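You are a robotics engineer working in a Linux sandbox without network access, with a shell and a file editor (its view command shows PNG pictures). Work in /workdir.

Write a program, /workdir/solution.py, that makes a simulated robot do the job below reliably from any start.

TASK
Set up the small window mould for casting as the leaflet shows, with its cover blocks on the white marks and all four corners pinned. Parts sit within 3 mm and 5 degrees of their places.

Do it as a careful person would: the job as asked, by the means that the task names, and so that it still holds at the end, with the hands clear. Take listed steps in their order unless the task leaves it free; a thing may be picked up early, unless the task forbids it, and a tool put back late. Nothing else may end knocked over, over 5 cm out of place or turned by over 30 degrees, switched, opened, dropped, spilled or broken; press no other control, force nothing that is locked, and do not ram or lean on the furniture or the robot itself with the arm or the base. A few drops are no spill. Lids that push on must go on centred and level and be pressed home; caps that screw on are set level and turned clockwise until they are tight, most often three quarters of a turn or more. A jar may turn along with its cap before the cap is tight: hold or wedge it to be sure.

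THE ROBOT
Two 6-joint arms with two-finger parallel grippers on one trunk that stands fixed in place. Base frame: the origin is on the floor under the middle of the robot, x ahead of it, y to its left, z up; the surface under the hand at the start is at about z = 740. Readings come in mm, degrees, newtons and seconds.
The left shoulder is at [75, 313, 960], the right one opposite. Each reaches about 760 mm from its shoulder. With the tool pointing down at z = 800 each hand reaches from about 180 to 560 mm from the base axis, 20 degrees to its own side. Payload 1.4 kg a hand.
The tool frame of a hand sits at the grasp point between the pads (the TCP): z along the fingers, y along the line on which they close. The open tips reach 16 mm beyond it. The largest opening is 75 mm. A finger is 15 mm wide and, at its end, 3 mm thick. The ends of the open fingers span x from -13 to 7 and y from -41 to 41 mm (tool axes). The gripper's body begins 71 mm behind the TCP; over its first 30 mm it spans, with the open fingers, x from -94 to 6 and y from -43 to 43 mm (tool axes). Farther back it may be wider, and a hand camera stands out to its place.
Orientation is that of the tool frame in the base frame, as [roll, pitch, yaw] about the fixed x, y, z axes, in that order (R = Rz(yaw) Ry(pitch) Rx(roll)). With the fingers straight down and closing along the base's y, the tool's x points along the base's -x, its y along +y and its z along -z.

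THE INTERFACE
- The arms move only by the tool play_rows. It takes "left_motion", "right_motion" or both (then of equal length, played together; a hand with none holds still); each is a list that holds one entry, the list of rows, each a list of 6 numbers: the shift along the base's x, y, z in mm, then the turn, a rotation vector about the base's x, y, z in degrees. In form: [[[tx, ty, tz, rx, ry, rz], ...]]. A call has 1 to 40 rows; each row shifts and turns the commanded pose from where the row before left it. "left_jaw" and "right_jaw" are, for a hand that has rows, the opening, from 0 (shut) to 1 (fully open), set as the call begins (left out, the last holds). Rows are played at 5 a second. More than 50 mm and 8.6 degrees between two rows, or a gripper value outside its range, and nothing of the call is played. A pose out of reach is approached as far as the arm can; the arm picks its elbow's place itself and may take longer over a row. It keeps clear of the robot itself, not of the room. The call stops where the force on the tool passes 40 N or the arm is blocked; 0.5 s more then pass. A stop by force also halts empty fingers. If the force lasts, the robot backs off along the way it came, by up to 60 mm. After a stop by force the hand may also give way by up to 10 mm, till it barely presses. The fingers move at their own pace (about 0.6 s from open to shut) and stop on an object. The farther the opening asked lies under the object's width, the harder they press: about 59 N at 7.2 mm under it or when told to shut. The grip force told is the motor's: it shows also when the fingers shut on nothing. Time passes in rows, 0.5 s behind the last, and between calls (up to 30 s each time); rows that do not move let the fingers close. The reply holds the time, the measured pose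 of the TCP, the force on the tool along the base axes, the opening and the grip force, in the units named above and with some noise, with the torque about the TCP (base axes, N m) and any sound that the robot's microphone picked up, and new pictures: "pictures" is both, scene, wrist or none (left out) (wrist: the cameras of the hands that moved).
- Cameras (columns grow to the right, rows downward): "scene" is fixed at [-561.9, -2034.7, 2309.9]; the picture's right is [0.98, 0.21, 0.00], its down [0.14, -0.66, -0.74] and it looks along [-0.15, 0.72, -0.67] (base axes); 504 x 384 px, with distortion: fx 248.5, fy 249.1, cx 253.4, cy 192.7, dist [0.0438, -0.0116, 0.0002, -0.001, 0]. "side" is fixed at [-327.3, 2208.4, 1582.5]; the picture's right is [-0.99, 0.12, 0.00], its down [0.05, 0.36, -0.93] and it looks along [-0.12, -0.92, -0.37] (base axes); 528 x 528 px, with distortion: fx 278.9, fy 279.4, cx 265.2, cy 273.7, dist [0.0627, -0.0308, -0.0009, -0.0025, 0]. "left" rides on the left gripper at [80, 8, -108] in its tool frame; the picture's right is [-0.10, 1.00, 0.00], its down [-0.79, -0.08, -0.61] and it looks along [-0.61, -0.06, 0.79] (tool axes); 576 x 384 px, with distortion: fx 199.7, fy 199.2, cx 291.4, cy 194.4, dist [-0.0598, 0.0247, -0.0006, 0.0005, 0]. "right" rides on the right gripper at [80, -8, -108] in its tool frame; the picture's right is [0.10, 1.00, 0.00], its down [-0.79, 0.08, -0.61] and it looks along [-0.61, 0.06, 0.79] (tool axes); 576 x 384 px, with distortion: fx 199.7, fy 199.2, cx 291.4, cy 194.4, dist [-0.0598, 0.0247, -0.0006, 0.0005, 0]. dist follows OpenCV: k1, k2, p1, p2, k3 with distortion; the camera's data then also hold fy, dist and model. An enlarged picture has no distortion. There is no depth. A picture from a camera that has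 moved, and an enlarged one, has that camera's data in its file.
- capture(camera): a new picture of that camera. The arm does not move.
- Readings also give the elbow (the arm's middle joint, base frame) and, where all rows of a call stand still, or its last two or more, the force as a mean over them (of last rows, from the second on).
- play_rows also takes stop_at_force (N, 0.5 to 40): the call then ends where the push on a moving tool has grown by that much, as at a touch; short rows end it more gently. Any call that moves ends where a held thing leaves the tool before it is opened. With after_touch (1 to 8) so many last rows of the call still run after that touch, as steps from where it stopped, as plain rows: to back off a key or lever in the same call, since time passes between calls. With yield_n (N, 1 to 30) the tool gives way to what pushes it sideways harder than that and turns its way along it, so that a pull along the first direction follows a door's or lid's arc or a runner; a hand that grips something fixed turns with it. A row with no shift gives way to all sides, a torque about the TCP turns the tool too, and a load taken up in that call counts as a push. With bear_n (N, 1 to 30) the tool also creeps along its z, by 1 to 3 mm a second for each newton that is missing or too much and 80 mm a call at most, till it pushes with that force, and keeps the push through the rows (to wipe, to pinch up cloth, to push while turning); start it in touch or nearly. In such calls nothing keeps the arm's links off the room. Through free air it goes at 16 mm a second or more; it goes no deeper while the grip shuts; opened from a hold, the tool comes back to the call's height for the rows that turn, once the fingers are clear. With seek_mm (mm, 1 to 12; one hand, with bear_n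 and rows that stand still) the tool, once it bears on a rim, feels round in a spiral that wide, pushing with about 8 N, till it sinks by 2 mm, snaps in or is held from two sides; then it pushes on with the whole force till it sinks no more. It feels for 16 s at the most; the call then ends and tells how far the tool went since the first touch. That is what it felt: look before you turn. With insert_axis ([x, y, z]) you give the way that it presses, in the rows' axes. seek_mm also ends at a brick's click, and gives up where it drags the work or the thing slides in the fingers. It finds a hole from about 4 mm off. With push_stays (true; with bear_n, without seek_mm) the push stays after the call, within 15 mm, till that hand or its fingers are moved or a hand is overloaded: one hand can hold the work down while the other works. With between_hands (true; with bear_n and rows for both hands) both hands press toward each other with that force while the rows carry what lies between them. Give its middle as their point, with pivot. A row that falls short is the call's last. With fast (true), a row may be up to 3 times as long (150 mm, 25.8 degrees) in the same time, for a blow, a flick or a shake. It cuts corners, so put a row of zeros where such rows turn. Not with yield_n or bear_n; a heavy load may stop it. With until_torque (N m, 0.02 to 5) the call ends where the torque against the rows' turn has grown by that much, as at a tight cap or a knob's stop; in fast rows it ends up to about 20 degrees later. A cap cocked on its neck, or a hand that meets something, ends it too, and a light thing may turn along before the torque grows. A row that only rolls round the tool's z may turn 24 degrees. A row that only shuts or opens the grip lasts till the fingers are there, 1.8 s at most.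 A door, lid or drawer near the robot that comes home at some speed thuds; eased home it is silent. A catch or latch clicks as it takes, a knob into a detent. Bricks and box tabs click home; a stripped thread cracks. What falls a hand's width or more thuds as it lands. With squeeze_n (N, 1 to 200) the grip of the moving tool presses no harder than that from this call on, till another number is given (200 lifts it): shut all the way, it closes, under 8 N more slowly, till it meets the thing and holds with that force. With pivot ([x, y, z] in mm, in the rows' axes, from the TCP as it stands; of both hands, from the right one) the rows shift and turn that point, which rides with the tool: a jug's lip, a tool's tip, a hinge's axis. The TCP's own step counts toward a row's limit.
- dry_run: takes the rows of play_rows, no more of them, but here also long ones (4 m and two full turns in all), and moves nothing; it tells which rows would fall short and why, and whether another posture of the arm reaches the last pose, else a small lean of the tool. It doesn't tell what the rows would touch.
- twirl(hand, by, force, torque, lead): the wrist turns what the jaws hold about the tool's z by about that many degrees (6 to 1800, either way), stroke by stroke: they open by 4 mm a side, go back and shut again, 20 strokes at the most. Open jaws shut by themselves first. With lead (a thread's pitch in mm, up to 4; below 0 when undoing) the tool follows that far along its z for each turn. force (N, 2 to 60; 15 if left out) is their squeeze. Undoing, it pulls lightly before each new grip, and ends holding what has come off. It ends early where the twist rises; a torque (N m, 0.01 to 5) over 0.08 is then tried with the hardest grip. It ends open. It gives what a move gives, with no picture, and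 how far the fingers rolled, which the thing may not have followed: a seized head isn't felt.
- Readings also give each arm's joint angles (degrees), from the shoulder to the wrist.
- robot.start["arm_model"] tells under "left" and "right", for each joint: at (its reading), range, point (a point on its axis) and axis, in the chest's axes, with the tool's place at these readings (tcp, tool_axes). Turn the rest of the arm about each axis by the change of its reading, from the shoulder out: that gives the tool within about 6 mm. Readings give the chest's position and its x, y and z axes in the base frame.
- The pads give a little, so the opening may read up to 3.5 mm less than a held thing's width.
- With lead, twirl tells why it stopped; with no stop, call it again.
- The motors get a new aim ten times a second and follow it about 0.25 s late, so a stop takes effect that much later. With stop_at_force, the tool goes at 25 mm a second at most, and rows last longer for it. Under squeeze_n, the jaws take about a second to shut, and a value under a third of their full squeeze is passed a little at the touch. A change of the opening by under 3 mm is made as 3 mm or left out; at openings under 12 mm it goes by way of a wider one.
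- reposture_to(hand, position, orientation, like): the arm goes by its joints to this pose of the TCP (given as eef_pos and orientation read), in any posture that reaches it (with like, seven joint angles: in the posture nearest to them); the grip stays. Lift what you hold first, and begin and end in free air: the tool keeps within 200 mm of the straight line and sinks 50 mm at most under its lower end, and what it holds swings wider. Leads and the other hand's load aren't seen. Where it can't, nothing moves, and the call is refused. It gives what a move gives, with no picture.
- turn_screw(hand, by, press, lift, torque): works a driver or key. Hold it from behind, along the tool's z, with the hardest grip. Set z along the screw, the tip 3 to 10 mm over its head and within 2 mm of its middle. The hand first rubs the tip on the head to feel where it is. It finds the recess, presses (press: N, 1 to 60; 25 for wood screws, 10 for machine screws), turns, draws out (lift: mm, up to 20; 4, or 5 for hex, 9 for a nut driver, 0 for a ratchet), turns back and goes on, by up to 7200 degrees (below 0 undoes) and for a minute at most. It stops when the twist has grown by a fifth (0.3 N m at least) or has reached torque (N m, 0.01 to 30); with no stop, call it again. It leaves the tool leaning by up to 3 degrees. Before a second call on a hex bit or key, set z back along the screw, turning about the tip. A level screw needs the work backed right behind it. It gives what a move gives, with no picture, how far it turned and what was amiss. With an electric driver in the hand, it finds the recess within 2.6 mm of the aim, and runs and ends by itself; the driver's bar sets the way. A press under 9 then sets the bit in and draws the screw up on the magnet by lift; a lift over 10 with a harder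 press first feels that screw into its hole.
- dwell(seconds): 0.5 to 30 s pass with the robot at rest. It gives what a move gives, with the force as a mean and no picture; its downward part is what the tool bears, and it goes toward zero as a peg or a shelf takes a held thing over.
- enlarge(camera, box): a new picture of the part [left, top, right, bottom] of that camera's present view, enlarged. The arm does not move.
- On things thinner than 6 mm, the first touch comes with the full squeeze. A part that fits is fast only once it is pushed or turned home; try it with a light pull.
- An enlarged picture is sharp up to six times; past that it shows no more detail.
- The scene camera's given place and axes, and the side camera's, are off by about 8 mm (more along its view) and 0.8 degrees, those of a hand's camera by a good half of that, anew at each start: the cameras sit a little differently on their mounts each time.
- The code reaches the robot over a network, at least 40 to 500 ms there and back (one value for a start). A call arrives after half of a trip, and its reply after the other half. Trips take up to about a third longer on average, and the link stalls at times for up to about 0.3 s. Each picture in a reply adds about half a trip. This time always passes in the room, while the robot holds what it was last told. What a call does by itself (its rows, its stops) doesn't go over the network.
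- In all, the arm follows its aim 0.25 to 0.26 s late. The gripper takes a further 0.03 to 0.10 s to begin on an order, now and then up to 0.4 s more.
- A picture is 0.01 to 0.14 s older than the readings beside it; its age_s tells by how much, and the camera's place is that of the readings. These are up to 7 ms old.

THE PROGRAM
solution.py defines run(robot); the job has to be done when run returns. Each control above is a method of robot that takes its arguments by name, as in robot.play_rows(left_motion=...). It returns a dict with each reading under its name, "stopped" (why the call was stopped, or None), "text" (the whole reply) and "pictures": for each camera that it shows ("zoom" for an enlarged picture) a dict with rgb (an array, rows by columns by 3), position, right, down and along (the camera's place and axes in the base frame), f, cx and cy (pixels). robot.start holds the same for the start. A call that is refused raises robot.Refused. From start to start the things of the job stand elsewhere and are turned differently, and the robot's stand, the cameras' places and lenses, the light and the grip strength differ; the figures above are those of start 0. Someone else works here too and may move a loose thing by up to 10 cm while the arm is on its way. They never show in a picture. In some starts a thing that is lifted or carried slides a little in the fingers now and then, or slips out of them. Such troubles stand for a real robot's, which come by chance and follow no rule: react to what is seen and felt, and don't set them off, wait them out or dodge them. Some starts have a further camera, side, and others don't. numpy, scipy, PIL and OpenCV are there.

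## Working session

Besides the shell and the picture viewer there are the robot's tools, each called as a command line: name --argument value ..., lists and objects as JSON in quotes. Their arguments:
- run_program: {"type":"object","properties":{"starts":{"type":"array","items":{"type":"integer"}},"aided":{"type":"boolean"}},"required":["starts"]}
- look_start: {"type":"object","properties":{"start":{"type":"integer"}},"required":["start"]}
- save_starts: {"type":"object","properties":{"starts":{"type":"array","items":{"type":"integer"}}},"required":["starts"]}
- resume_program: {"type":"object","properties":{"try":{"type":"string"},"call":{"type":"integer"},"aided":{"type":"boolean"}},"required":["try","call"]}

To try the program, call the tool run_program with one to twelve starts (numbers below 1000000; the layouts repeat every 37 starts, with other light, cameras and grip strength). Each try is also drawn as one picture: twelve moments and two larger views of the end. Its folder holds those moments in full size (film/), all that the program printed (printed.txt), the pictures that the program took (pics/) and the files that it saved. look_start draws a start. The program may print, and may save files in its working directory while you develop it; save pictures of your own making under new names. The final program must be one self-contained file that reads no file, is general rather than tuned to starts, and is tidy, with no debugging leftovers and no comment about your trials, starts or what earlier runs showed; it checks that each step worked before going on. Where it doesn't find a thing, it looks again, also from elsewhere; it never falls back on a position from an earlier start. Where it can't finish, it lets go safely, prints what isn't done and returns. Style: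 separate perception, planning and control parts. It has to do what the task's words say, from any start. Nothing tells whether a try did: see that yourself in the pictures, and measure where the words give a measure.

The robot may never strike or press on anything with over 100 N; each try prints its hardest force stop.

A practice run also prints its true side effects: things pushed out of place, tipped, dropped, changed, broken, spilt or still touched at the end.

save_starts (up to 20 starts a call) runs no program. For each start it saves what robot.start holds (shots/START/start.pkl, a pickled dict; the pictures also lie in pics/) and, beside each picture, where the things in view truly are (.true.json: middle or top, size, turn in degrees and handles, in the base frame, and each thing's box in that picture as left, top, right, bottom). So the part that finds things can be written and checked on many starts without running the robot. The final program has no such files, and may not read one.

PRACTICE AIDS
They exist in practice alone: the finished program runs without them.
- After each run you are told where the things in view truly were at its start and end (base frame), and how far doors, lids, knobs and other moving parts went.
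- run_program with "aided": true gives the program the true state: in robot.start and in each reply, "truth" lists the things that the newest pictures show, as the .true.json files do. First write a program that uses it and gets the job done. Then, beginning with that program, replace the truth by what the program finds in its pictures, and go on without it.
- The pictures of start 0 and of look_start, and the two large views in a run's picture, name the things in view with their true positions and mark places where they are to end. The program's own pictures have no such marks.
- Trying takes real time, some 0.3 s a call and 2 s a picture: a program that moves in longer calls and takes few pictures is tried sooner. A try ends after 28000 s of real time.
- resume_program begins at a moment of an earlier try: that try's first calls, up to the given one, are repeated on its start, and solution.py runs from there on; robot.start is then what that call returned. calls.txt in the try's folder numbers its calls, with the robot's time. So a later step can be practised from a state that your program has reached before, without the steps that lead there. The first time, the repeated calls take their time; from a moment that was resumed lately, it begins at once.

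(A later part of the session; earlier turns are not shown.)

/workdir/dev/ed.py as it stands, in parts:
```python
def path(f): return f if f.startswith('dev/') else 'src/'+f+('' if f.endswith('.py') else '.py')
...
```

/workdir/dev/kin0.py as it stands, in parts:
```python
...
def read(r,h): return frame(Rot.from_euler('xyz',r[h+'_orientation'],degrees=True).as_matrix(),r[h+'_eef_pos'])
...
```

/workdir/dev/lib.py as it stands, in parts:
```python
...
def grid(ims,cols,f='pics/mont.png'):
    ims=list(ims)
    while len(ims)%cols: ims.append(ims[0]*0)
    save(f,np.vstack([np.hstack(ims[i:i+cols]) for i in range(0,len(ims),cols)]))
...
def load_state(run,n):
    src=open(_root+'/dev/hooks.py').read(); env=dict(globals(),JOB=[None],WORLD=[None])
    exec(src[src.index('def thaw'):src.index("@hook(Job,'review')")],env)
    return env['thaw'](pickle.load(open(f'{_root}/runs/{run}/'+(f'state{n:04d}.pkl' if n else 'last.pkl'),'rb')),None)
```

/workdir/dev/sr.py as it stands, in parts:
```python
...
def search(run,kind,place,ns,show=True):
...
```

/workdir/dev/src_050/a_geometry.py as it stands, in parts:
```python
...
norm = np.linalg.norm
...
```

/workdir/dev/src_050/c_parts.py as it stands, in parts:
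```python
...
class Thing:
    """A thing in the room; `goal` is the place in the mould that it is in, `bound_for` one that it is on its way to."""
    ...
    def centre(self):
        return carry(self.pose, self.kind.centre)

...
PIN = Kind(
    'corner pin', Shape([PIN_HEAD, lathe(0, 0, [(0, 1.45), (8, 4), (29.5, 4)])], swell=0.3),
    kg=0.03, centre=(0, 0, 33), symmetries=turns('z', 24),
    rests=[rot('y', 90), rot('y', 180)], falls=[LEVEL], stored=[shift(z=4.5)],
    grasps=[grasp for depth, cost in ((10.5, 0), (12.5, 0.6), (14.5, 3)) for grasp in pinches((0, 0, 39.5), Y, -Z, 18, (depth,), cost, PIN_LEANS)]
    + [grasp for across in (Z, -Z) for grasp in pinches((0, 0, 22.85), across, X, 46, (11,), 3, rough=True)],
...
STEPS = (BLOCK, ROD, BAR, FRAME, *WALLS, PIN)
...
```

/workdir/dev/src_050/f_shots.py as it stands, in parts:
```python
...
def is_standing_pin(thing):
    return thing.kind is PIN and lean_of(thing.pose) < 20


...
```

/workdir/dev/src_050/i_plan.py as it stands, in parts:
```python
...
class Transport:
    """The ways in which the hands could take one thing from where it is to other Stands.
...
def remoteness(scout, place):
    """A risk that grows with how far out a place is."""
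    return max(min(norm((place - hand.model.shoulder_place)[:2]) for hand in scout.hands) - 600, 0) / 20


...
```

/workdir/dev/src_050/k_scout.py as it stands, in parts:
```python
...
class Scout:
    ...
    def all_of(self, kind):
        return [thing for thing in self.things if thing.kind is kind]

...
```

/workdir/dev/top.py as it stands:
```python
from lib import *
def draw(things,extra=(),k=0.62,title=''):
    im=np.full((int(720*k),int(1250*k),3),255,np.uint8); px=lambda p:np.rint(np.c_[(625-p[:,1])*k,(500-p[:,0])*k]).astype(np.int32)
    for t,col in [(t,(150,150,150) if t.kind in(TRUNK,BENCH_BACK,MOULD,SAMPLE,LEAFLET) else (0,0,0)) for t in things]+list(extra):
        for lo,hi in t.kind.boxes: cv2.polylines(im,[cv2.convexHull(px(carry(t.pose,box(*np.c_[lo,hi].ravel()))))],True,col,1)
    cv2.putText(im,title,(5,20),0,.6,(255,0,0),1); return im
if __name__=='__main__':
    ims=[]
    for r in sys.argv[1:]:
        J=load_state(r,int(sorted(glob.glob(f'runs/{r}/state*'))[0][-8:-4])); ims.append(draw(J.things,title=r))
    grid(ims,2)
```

```bash
cd /workdir; grep -v "^    " runs/050_start127/log.txt | grep -v "picked\|lower\|CHECK" | cut -c1-190 | sed -n '8,60p' | uniq -c | cut -c5-; echo; grep -v "^    " runs/050_start115/log.txt | grep -v "picked\|lower\|CHECK\|STATE" | cut -c1-170 | awk '/MOVE.*corner pin/{f=1} f' | head -70
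```

```text
  1   stock corner pin [((266.0), (182.0), (0.99), (0.84)), ((319.0), (151.0), (0.92), (0.87)), ((178.0), (445.0), (0.76), (0.83)), ((5.0), (284.0), (0.67), (0.76))] 
  1   stock cover block [((217.0), (-442.0), (0.87), (0.82)), ((53.0), (-464.0), (0.79), (0.78)), ((289.0), (-267.0), (0.75), (0.8)), ((172.0), (-460.0), (0.74), (0.77))] 
  1 STATE 75 cpu 58 mem 260
  1 MOVE 75 cover block right risk10.2 [  53. -464.] lean6 -> [-39. -65.] lean6 stage grip[-0.2  0.  14.5] askew0
  1 STATE 102 cpu 62 mem 260
  1 MOVE 102 cover block left risk4.6 [-39. -66.] lean12 -> [ 92. 100.] lean12 goal grip[ 0.1  0.  14.4] askew0
  1 STATE 133 cpu 64 mem 260
  1 MOVE 137 cover block right risk7.5 [ 218. -442.] lean36 -> [  92. -100.] lean36 goal grip[ 7.7  0.  11.2] askew0
  1 STATE 196 cpu 70 mem 260
  1 MOVE 199 cover block right risk6.0 [ 173. -460.] lean48 -> [-92. 100.] lean48 goal grip[ 1.7  0.  15.5] askew0
  1 STATE 232 cpu 73 mem 260
  1   IDENT 238 cover block at [ 289. -267.    3.] z-axis [ 0. -0.  1.]
  1 MOVE 242 ribbed rod right risk8.0 [ -33. -411.] lean16 -> [ 290. -373.] lean45 RAKE cover block [ 289. -267.] by [-138.   38.] grip[-0.5  0.   9. ] askew0
  1 RECOVER 260 [(None, False, 37.6), ('ribbed rod', False, 4.9)]
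  1   IDENT 279 ribbed rod at [ -34. -413.   15.] z-axis [ 0.  -0.3  1. ]
  1 STATE 279 cpu 95 mem 260
  1   stock cover block [((154.0), (-241.0), (0.86), (0.9))] FALLEN
  1   IDENT 293 cover block at [ 155. -241.    3.] z-axis [-0. -0.  1.]
  1 MOVE 296 cover block right risk4.9 [ 155. -241.] lean30 -> [ -92. -100.] lean30 goal grip[ 1.   0.  16.1] askew0
  1 STATE 321 cpu 105 mem 260
  1   IDENT 328 corner pin at [321. 151.   4.] z-axis [-0.8 -0.6 -0. ]
  1 MOVE 332 ribbed rod left risk26.5 [ -36. -375.] lean38 -> [298. 267.] lean42 RAKE corner pin [321. 151.] by [-131.  -90.] grip[90.9  0.  49.7] askew0
  1 RECOVER 352 [('ribbed rod', False, 4.9), (None, False, 37.6)]
  1 the left hand finds no free way
  1 RECOVER 352 [('ribbed rod', False, 4.9), (None, False, 37.6)]
  1 there is no place for the ribbed rod in the left hand
  1 RECOVER 352 [('ribbed rod', False, 4.9), (None, False, 37.6)]
  1 there is no place for the ribbed rod in the left hand
  1 RECOVER 352 [('ribbed rod', False, 4.9), (None, False, 37.6)]
  1 there is no place for the ribbed rod in the left hand
  1 RECOVER 352 [('ribbed rod', False, 4.9), (None, False, 37.6)]
  1 there is no place for the ribbed rod in the left hand
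  1 RECOVER 352 [('ribbed rod', False, 4.9), (None, False, 37.6)]
  1 there is no place for the ribbed rod in the left hand
  1 RECOVER 352 [('ribbed rod', False, 4.9), (None, False, 37.6)]
  1 there is no place for the ribbed rod in the left hand
  1 RECOVER 352 [('ribbed rod', False, 4.9), (None, False, 37.6)]
  1 there is no place for the ribbed rod in the left hand
  1 RECOVER 352 [('ribbed rod', False, 4.9), (None, False, 37.6)]
  1 there is no place for the ribbed rod in the left hand
  1 RECOVER 352 [('ribbed rod', False, 4.9), (None, False, 37.6)]
  1 there is no place for the ribbed rod in the left hand
  1 RECOVER 352 [('ribbed rod', False, 4.9), (None, False, 37.6)]
  1 there is no place for the ribbed rod in the left hand
  1 RECOVER 352 [('ribbed rod', False, 4.9), (None, False, 37.6)]
  1 there is no place for the ribbed rod in the left hand
  1 RECOVER 352 [('ribbed rod', False, 4.9), (None, False, 37.6)]
  1 there is no place for the ribbed rod in the left hand
  1 RECOVER 352 [('ribbed rod', False, 4.9), (None, False, 37.6)]
  1 there is no place for the ribbed rod in the left hand
  1 RECOVER 352 [('ribbed rod', False, 4.9), (None, False, 37.6)]
  1 there is no place for the ribbed rod in the left hand
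  1 RECOVER 352 [('ribbed rod', False, 4.9), (None, False, 37.6)]

MOVE 279 ribbed rod left risk18.2 [-102. -399.] lean31 -> [303.  59.] lean56 RAKE corner pin [291. 155.] by [-56.  17.] grip[-0.5  0.  13. ] askew0
RECOVER 296 [('ribbed rod', False, 4.5), (None, False, 44.8)]
  IDENT 320 ribbed rod at [-101. -402.   15.] z-axis [-0.1  0.5  0.9]
  stock corner pin [((279.0), (184.0), (0.94), (0.92))] FALLEN
  IDENT 335 corner pin at [281. 183.   4.] z-axis [-0.9 -0.4 -0. ]
  IDENT 341 corner pin at [281. 183.   4.] z-axis [-0.9 -0.4 -0. ]
MOVE 345 ribbed rod left risk17.9 [-102. -401.] lean31 -> [294. 280.] lean56 RAKE corner pin [281. 183.] by [-52. -20.] grip[-0.5  0.  12. ] askew0
RECOVER 362 [('ribbed rod', False, 5.0), (None, False, 44.8)]
  IDENT 387 ribbed rod at [-101. -402.   17.] z-axis [-0.1  0.5  0.9]
  stock corner pin [((266.0), (212.0), (0.91), (0.87))] FALLEN
  IDENT 402 corner pin at [266. 213.   4.] z-axis [-0.9 -0.4 -0. ]
  IDENT 408 corner pin at [290. 108.   4.] z-axis [-0.1 -1.  -0. ]
MOVE 412 ribbed rod left risk11.5 [-104. -401.] lean30 -> [314. 211.] lean50 RAKE corner pin [290. 108.] by [-79.   1.] grip[-0.5  0.   9. ] askew0
RECOVER 428 [('ribbed rod', False, 5.0), (None, False, 44.8)]
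  IDENT 451 ribbed rod at [-101. -401.   16.] z-axis [-0.1  0.5  0.9]
  stock corner pin [((211.0), (109.0), (0.78), (0.9))] FALLEN
  IDENT 466 corner pin at [210. 108.   4.] z-axis [ 0.1 -1.  -0. ]
MOVE 470 ribbed rod left risk4.8 [-102. -400.] lean30 -> [92.  0.] lean0 goal grip[-0.5  0.  12. ] askew0
REVIEW 498 cover block True [ 0.9 -0.1 -0. ] [1.  0.4]
REVIEW 502 cover block False [-0.5  2.7  0. ] [2.7 0.5]
REVIEW 506 cover block False [-0.4  2.7  0. ] [2.7 0.4]
MOVE 515 ribbed rod left risk12.9 [93. -0.] lean0 -> [-173.  -39.] lean0 stage grip[-0.5  0.  13. ] askew0
REVIEW 541 cover block True [-0.1  1.1 -0. ] [1.1 0.3]
MOVE 541 cover block left risk4.4 [ 92. 103.] lean0 -> [ 92. 100.] lean0 goal grip[-0.5  0.  14.5] askew0
MOVE 578 ribbed rod left risk5.8 [-174.  -41.] lean0 -> [92.  0.] lean0 goal grip[-0.5  0.  13. ] askew0
REVIEW 616 cover block True [-1.4  0.5  0. ] [1.4 0.4]
REVIEW 620 cover block False [-2.   2.5 -0. ] [3.2 0.4]
REVIEW 624 cover block False [-2.   2.6  0.1] [3.3 0.4]
MOVE 633 ribbed rod left risk13.3 [91.  1.] lean0 -> [-176.   21.] lean0 stage grip[-0.5  0.  13. ] askew0
REVIEW 664 cover block True [-1.3  1.1  0. ] [1.7 0.2]
MOVE 664 cover block left risk4.4 [ 90. 103.] lean0 -> [ 92. 100.] lean0 goal grip[-0.5  0.  14.5] askew0
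MOVE 697 ribbed rod left risk5.6 [-176.   21.] lean0 -> [92.  0.] lean0 goal grip[-0.5  0.  13. ] askew0
REVIEW 725 cover block True [1.4 0.1 0. ] [1.4 0.5]
REVIEW 728 cover block True [-0.1  1.1  0. ] [1.1 0.7]
MOVE 741 ribbed rod right risk4.4 [-100. -434.] lean0 -> [-92.   0.] lean15 goal grip[-0.5  0.  12. ] askew0
REVIEW 771 cover block True [-0.5  0.8  0. ] [0.9 0.4]
REVIEW 774 cover block True [-2.2 -0.2 -0. ] [2.2 0.4]
MOVE 782 grille bar left risk3.9 [-112. -244.] lean15 -> [  0. -66.] lean0 goal grip[-0.5  0.   8. ] askew0
MOVE 808 grille bar right risk4.1 [-105. -357.] lean6 -> [ 0. 66.] lean31 goal grip[-0.5  0.   8. ] askew0
a grille bar is off its place
MOVE 838 grille bar left risk3.9 [-2. 67.] lean0 -> [ 0. 66.] lean0 goal grip[-0.5  0.   8. ] askew0
MOVE 863 grille bar left risk4.1 [-110. -283.] lean15 -> [  0. -22.] lean0 goal grip[-0.5  0.   8. ] askew0
MOVE 894 grille bar left risk4.4 [-108. -321.] lean16 -> [ 0. 22.] lean6 goal grip[-0.5  0.   8. ] askew0
MOVE 921 core frame left risk8.7 [274. -41.] lean42 -> [0. 0.] lean42 goal grip[-30.5   0.   44.4] askew0
MOVE 948 long wall left risk3.4 [ 25. 355.] lean12 -> [118.   0.] lean12 goal grip[ 4.1  4.2 23.5] askew0
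MOVE 980 long wall left risk3.3 [ 44. 440.] lean6 -> [-118.    0.] lean6 goal grip[ 1.8 -4.2 23.9] askew0
MOVE 1012 short wall left risk8.2 [-31. 248.] lean0 -> [-179.  108.] lean0 stage grip[-0.5 -5.2 25.5] askew0
MOVE 1038 short wall right risk3.4 [-180.  108.] lean18 -> [  -0. -158.] lean18 goal grip[ 6.8  5.2 24.3] askew0
MOVE 1072 short wall left risk3.3 [  9. 302.] lean0 -> [  0. 158.] lean0 goal grip[-0.5 -5.2 25.5] askew0
MOVE 1100 corner pin left risk12.5 [-78. 505.] lean0 -> [ 22. 212.] lean0 stage grip[ 6.   0.  10.5] askew0
MOVE 1122 corner pin left risk6.7 [ 26. 211.] lean35 -> [ 128. -164.] lean56 goal grip[ 4.9  0.  16.1] askew0
MOVE 1172 corner pin left risk6.5 [ 20. 519.] lean50 -> [-128. -164.] lean40 goal grip[-4.7  0.  17.5] askew0
MOVE 1205 corner pin left risk13.9 [210. 108.] lean18 -> [ 29. 212.] lean10 stage grip[ 5.9  0.  11.4] askew0
MOVE 1229 corner pin left risk6.4 [ 30. 212.] lean35 -> [128. 164.] lean56 goal grip[ 4.9  0.  16.1] askew0
MOVE 1261 corner pin left risk28.1 [263. 213.] lean53 -> [-30. 217.] lean37 stage grip[ 0.8 -3.2 21.6] askew1
a corner pin is not where it was
  stock corner pin [((269.0), (222.0), (0.93), (0.52))] FALLEN
  IDENT 1291 corner pin at [269. 222.   4.] z-axis [-0.8 -0.6 -0. ]
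MOVE 1294 corner pin left risk31.5 [268. 222.] lean60 -> [131. 218.] lean60 stage grip[ 2.1 -1.  20.7] askew1
a corner pin is not where it was
  stock corner pin [] FALLEN
  stock corner pin [((95.0), (122.0), (0.73), (0.39))] FALLEN
  IDENT 1325 no corner pin at [ 95. 122.  12.]
  stock corner pin [] FALLEN
  stock corner pin [] FALLEN
  stock corner pin [] FALLEN
  stock corner pin [] FALLEN
  stock corner pin [] FALLEN
  stock corner pin [] FALLEN
Not done: 1 of 4 x corner pin
```

```bash
cd /workdir && cat > dev/t8.py <<'E'
import re,glob,numpy as np
num=lambda s:np.array([float(x) for x in re.findall(r'-?\d+\.?\d*',s)])
for f in sorted(glob.glob('runs/0*/log.txt')):
    L=open(f).read().split('\n')
    for i,l in enumerate(L):
        m=re.search(r'MOVE (\d+).*(left|right) risk(\S+) .*-> (\[.*?\]) lean(\d+) RAKE (corner pin|cover block) (\[.*?\]) by (\[.*?\]) grip(\[.*?\])',l)
        if not m: continue
        k=m[6]; p=num(m[7]); by=num(m[8]); rod=num(m[4])
        ax=[re.search(r'z-axis (\[.*?\])',x)[1] for x in L[max(i-30,0):i] if 'IDENT' in x and k+' at' in x and 'z-axis' in x]
        rest=L[i+1:]; j=next((j for j,x in enumerate(rest) if x.startswith('MOVE')),len(rest)); rest=rest[:j]
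        if any('no free way' in x for x in rest[:12]): continue
        aft=[re.search(r'at (\[.*?\]) z-axis (\[.*?\])',x) for x in rest if 'IDENT' in x and k+' at' in x and 'z-axis' in x]
        if not aft: print(f[5:-8],k,p,by,'lost'); continue
        q=num(aft[0][1])[:2]; u=by/np.linalg.norm(by); a=num(ax[-1])[:2] if ax else u*0; low=p-rod; low=low-u*(low@u); hl=np.linalg.norm(low); low/=hl
        print(f[5:-8],k[:6],m[2][0],p,'len',round(np.linalg.norm(by)),'axis.push %.1f axis.low %.1f'%(a@u,a@low),'got',round((q-p)@u),'to low end',round((q-p)@low),'half',round(hl),'lean',m[5],'risk',m[3])
E
python dev/t8.py
```

```text
045_start32 cover  r [ 286. -173.] len 131 axis.push 0.0 axis.low 0.0 got 112 to low end -5 half 100 lean 46 risk 7.5
045_start32 corner l [337. 195.] len 100 axis.push -0.1 axis.low -1.0 got 77 to low end -5 half 108 lean 60 risk 15.2
046_start1 cover  r [ 252. -298.] len 88 axis.push 0.0 axis.low 0.0 got 74 to low end -4 half 103 lean 44 risk 7.8
046_start1 corner l [314. 235.] len 113 axis.push -0.7 axis.low 0.8 got 48 to low end 51 half 101 lean 39 risk 17.1
046_start1 corner l [333. 168.] len 133 axis.push -0.3 axis.low -1.0 got 123 to low end -19 half 108 lean 68 risk 15.0
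046_start1 corner l [345. 358.] len 149 axis.push 0.5 axis.low 0.9 got 87 to low end -37 half 99 lean 55 risk 14.9
046_start15 corner l [315. 153.] len 59 axis.push 0.8 axis.low -0.6 got 26 to low end 32 half 110 lean 44 risk 35.6
046_start15 corner l [319. 194.] len 96 axis.push 0.6 axis.low -0.8 got 53 to low end 31 half 110 lean 51 risk 25.8
046_start15 corner l [319. 132.] len 143 axis.push 1.0 axis.low -0.2 got 10 to low end 23 half 111 lean 52 risk 15.0
046_start15 corner l [315. 107.] len 116 axis.push 1.0 axis.low -0.1 got 79 to low end 13 half 107 lean 68 risk 14.8
046_start15 corner l [329. 298.] len 68 axis.push 0.9 axis.low -0.5 got 17 to low end 29 half 118 lean 42 risk 28.4
046_start15 corner l [336. 332.] len 75 axis.push 1.0 axis.low -0.1 got 34 to low end -5 half 94 lean 63 risk 26.4
046_start15 corner l [301. 333.] len 86 axis.push 0.9 axis.low -0.6 got 28 to low end 36 half 108 lean 39 risk 24.5
046_start15 corner l [305. 378.] len 71 axis.push 1.0 axis.low -0.1 got 54 to low end 61 half 109 lean 62 risk 16.4
046_start19 corner l [334. 305.] len 160 axis.push -0.3 axis.low -0.9 got 92 to low end -47 half 114 lean 53 risk 18.1
046_start24 cover  r [ 340. -247.] len 159 axis.push 0.0 axis.low 0.0 got 144 to low end -1 half 110 lean 46 risk 7.7
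046_start32 cover  r [ 285. -173.] len 96 axis.push 0.0 axis.low 0.0 got 88 to low end -3 half 102 lean 32 risk 7.7
046_start32 corner l [339. 196.] len 41 axis.push -0.6 axis.low -0.8 got 31 to low end -21 half 97 lean 44 risk 26.9
048_start58 corner l [357. 243.] len 63 axis.push -1.0 axis.low 0.2 got 46 to low end 3 half 116 lean 45 risk 11.8
049_start103 corner r [309. 212.] len 36 axis.push 0.5 axis.low 0.9 got 18 to low end -10 half 107 lean 57 risk 28.3
049_start103 corner l [288. 208.] len 38 axis.push 1.0 axis.low -0.3 got 17 to low end 29 half 102 lean 46 risk 22.9
049_start103 corner r [319. 222.] len 43 axis.push 0.5 axis.low 0.9 got 25 to low end -15 half 110 lean 58 risk 31.0
049_start103 corner l [291. 214.] len 40 axis.push -0.8 axis.low -0.6 got -96 to low end -82 half 104 lean 22 risk 18.9
049_start103 corner l [314. 136.] len 147 axis.push 0.4 axis.low -0.9 got 27 to low end 87 half 108 lean 60 risk 12.4
049_start103 corner l [323. 227.] len 114 axis.push -0.4 axis.low -0.9 got 75 to low end -43 half 113 lean 38 risk 19.4
049_start106 cover  r [ 285. -173.] len 96 axis.push 0.0 axis.low 0.0 got 83 to low end 0 half 95 lean 45 risk 7.6
049_start106 corner l [339. 196.] len 43 axis.push -0.6 axis.low -0.8 got 32 to low end -21 half 102 lean 30 risk 27.3
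049_start108 cover  r [ 264. -158.] len 125 axis.push 0.0 axis.low 0.0 got 110 to low end -4 half 107 lean 45 risk 8.3
049_start108 corner l [275. 173.] len 49 axis.push 0.8 axis.low -0.7 got 31 to low end 26 half 98 lean 46 risk 11.4
049_start108 corner l [314. 229.] len 79 axis.push -1.0 axis.low -0.3 got 62 to low end -17 half 109 lean 33 risk 19.5
049_start90 cover  r [ 289. -266.] len 157 axis.push 0.0 axis.low 0.0 got 142 to low end -7 half 104 lean 60 risk 8.3
049_start90 corner l [321. 151.] len 159 axis.push 1.0 axis.low 0.3 got 16 to low end -35 half 109 lean 69 risk 17.7
050_start114 corner l [238. 207.] len 58 axis.push -1.0 axis.low -0.2 got 8 to low end -25 half 83 lean 50 risk 17.3
050_start115 corner l [291. 155.] len 59 axis.push 0.9 axis.low -0.6 got 18 to low end 24 half 88 lean 56 risk 18.2
050_start115 corner l [281. 183.] len 56 axis.push 1.0 axis.low 0.1 got 3 to low end -33 half 86 lean 56 risk 17.9
050_start115 corner l [290. 108.] len 79 axis.push 0.1 axis.low 1.0 got 80 to low end 1 half 103 lean 50 risk 11.5
050_start116 cover  r [ 393. -233.] len 40 axis.push 0.0 axis.low 0.0 got 27 to low end 0 half 106 lean 62 risk 36.9
050_start116 cover  r [ 369. -249.] len 56 axis.push 0.0 axis.low 0.0 got 41 to low end -3 half 73 lean 67 risk 27.4
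050_start122 cover  r [ 346. -203.] len 159 axis.push 0.0 axis.low 0.0 got 147 to low end -4 half 110 lean 43 risk 8.6
050_start127 cover  r [ 289. -267.] len 143 axis.push 0.0 axis.low 0.0 got 136 to low end -11 half 102 lean 45 risk 8.0
050_start137 corner l [437. 277.] len 160 axis.push -0.5 axis.low -0.8 got 93 to low end -61 half 115 lean 49 risk 9.6
050_start143 cover  r [ 285. -173.] len 109 axis.push 0.0 axis.low 0.0 got 100 to low end -5 half 104 lean 46 risk 7.5
050_start143 corner l [337. 196.] len 143 axis.push 0.9 axis.low 0.5 got 16 to low end -28 half 105 lean 41 risk 22.0
050_start143 corner l [305. 202.] len 58 axis.push -0.7 axis.low -0.8 got 24 to low end -20 half 91 lean 49 risk 30.5
```

```bash
cd /workdir && export OMP_NUM_THREADS=1; ls runs/050_start115/film | head -20; cat dev/q5.py; python - <<'E'
import sys; sys.path.insert(0,'dev')
from lib import *
import top
J=load_state('050_start115',int(sorted(glob.glob('runs/050_start115/state*'))[0][-8:-4]))
J2=load_state('050_start127',321)
grid([top.draw(J.things),top.draw(J2.things)],2)
E
```

```text
00_0s.png
01_88s.png
02_208s.png
03_371s.png
04_712s.png
05_1098s.png
06_1507s.png
07_2067s.png
08_2832s.png
09_3308s.png
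10_3867s.png
11_4488s.png
# crops of raw shots around a world point: python dev/q5.py runs/X x,y,z half n n n
import sys; sys.path.insert(0,'dev')
from lib import *
D=pickle.load(open(sys.argv[1]+'/data.pkl','rb')); P=np.array(eval(sys.argv[2]),float); half=float(sys.argv[3]); ims=[]
for r in D['shots']:
    if str(r['n']) in sys.argv[4:] or (not sys.argv[4:]):
        p=dict(r['pics'][0]); im=cv2.imdecode(p["rgb"],1)[:,:,::-1].copy(); p["rgb"]=im; v=View(p); cam=r.get('camera',r['camera0']); L=carry(inv(cam),P)
        u=v.project(L[None])[0]; h=half*200/L[2]; s=160/h
        c=cv2.warpAffine(im,np.array([[s,0,160-s*u[0]],[0,s,160-s*u[1]]]),(320,320),flags=cv2.INTER_CUBIC); cv2.putText(c,f"{r['n']} {cam[:3,3].round()}",(3,14),0,.45,(0,0,255),1); ims.append(c)
grid(ims,int(os.environ.get('C',4)))
```

View /workdir/pics/mont.png

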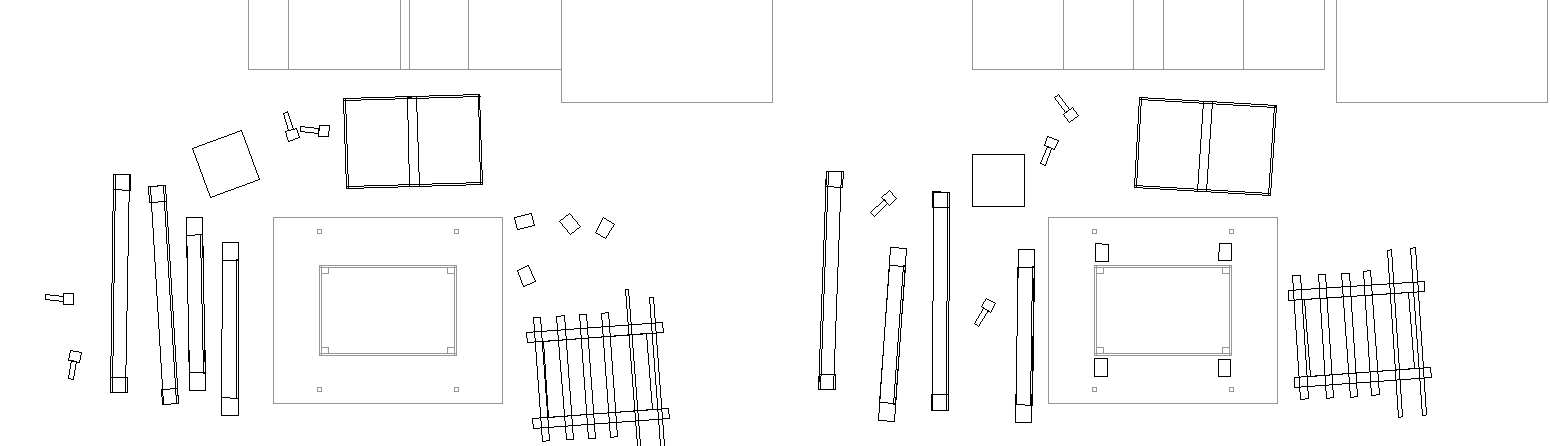

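```bash
cd /workdir && export OMP_NUM_THREADS=1; cat > dev/t9.py <<'E'
import sys; sys.path.insert(0,'dev')
from lib import *
def stage(J,upto):
    S=copy.copy(J); earlier=STEPS[:upto]
    S.things=[t for t in J.things if t.kind not in earlier]+[Thing(k,g) for k in earlier for g in k.goals]; return S
for f in sorted(glob.glob('runs/04[5-9]*/state*'))+sorted(glob.glob('runs/05*/state*')):
    run=f.split('/')[1]
    if f!=sorted(glob.glob(f'runs/{run}/state*'))[0]: continue
    J=load_state(run,int(f[-8:-4]))
    for t in J.all_of(PIN):
        if t.centre[0]<200 or is_standing_pin(t): continue
        a=lambda k,**o:min(Transport(stage(J,k),t,**o).awkwardness,99)
        late=a(6)
        if late>=5.3 and remoteness(J,t.centre) or late>9:
            print(run,int(run[9:])%37,t.centre[:2].round(),t.pose[:2,2].round(1),'far %.1f'%remoteness(J,t.centre),'awk',[round(float(x),1) for x in (a(0),a(1),a(4),late)],'nip',[round(float(a(k,nipping=True)),1) for k in (1,4,6)],flush=True)
E
timeout 550 python dev/t9.py
```

```text
045_start15 15 [329. 298.] [-1.   0.1] far 6.0 awk [99.0, 99.0, 99.0, 99.0] nip [99.0, 99.0, 99.0]
045_start15 15 [318. 154.] [-1.   0.1] far 5.2 awk [99.0, 99.0, 99.0, 99.0] nip [10.8, 10.8, 14.1]
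045_start32 32 [338. 196.] [0.1 1. ] far 4.6 awk [11.5, 11.5, 11.5, 11.5] nip [11.5, 11.5, 11.5]
046_start1 1 [315. 239.] [1.  0.2] far 4.0 awk [99.0, 99.0, 99.0, 99.0] nip [9.0, 9.0, 11.6]
046_start1 1 [343. 358.] [0.3 1. ] far 5.4 awk [99.0, 99.0, 99.0, 99.0] nip [99.0, 99.0, 12.8]
046_start15 15 [329. 298.] [-1.   0.1] far 6.0 awk [99.0, 99.0, 99.0, 99.0] nip [99.0, 99.0, 99.0]
046_start15 15 [317. 153.] [-1.   0.1] far 5.1 awk [99.0, 99.0, 99.0, 99.0] nip [9.7, 9.7, 14.2]
046_start19 19 [334. 305.] [-0.4 -0.9] far 5.9 awk [99.0, 99.0, 99.0, 99.0] nip [99.0, 99.0, 12.2]
046_start32 32 [281. 235.] [-0.4  0.9] far 1.5 awk [99.0, 99.0, 99.0, 99.0] nip [99.0, 99.0, 99.0]
046_start32 32 [338. 195.] [0.1 1. ] far 4.6 awk [99.0, 99.0, 99.0, 99.0] nip [12.3, 12.3, 12.3]
048_start25 25 [359. 239.] [ 0.7 -0.7] far 4.2 awk [9.1, 9.1, 9.1, 9.1] nip [7.5, 7.5, 7.5]
048_start58 21 [356. 242.] [1.  0.2] far 2.2 awk [99.0, 99.0, 99.0, 99.0] nip [8.2, 8.2, 8.2]
048_start58 21 [255. 213.] [-1.   0.2] far 0.0 awk [99.0, 99.0, 99.0, 99.0] nip [6.7, 6.7, 6.7]
048_start65 28 [307. 244.] [-1.   0.3] far 0.6 awk [7.2, 7.2, 7.2, 6.7] nip [7.2, 7.2, 6.7]
048_start65 28 [308. 219.] [-1.  -0.2] far 0.8 awk [7.4, 7.4, 7.4, 99.0] nip [7.4, 7.4, 9.1]
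049_start103 29 [314. 136.] [ 1.  -0.2] far 5.4 awk [99.0, 99.0, 99.0, 99.0] nip [11.1, 11.1, 99.0]
049_start103 29 [292. 297.] [-0.8 -0.7] far 3.3 awk [99.0, 99.0, 99.0, 99.0] nip [99.0, 99.0, 8.9]
049_start103 29 [305. 212.] [-0.  1.] far 4.2 awk [7.2, 7.2, 7.2, 99.0] nip [7.2, 7.2, 8.8]
049_start106 32 [281. 235.] [-0.5  0.9] far 1.6 awk [99.0, 99.0, 99.0, 99.0] nip [99.0, 99.0, 99.0]
049_start106 32 [335. 194.] [0.3 0.9] far 4.5 awk [99.0, 99.0, 99.0, 99.0] nip [11.6, 11.6, 12.6]
049_start108 34 [274. 173.] [-0.8 -0.6] far 2.5 awk [3.6, 3.6, 3.6, 8.2] nip [3.6, 3.6, 6.8]
049_start108 34 [312. 228.] [-0.3 -1. ] far 4.1 awk [99.0, 99.0, 99.0, 99.0] nip [8.3, 8.3, 8.5]
049_start77 3 [238. 208.] [ 1. -0.] far 0.5 awk [99.0, 99.0, 99.0, 99.0] nip [99.0, 99.0, 99.0]
049_start90 16 [318. 152.] [-0.8 -0.6] far 7.0 awk [99.0, 99.0, 99.0, 99.0] nip [15.4, 13.4, 13.4]
050_start114 3 [237. 207.] [ 1.  -0.1] far 0.4 awk [99.0, 99.0, 99.0, 99.0] nip [99.0, 99.0, 99.0]
050_start114 3 [294. 260.] [-0.1 -1. ] far 3.0 awk [99.0, 99.0, 99.0, 5.4] nip [99.0, 99.0, 5.4]
050_start115 4 [288. 155.] [-1.  -0.3] far 2.4 awk [9.3, 9.3, 9.3, 99.0] nip [7.9, 7.9, 6.9]
050_start115 4 [290. 108.] [-0.1 -1. ] far 2.8 awk [8.9, 8.9, 8.9, 8.9] nip [8.4, 8.4, 8.9]
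050_start127 16 [319. 151.] [-0.8 -0.6] far 7.1 awk [99.0, 99.0, 99.0, 99.0] nip [16.3, 15.4, 15.4]
050_start137 26 [438. 277.] [0. 1.] far 4.4 awk [10.2, 10.2, 10.2, 10.2] nip [9.7, 9.7, 9.7]
050_start143 32 [281. 235.] [-0.4  0.9] far 1.5 awk [99.0, 99.0, 99.0, 99.0] nip [99.0, 99.0, 99.0]
050_start143 32 [336. 195.] [0.1 1. ] far 4.6 awk [99.0, 99.0, 99.0, 99.0] nip [12.2, 12.2, 12.2]
```

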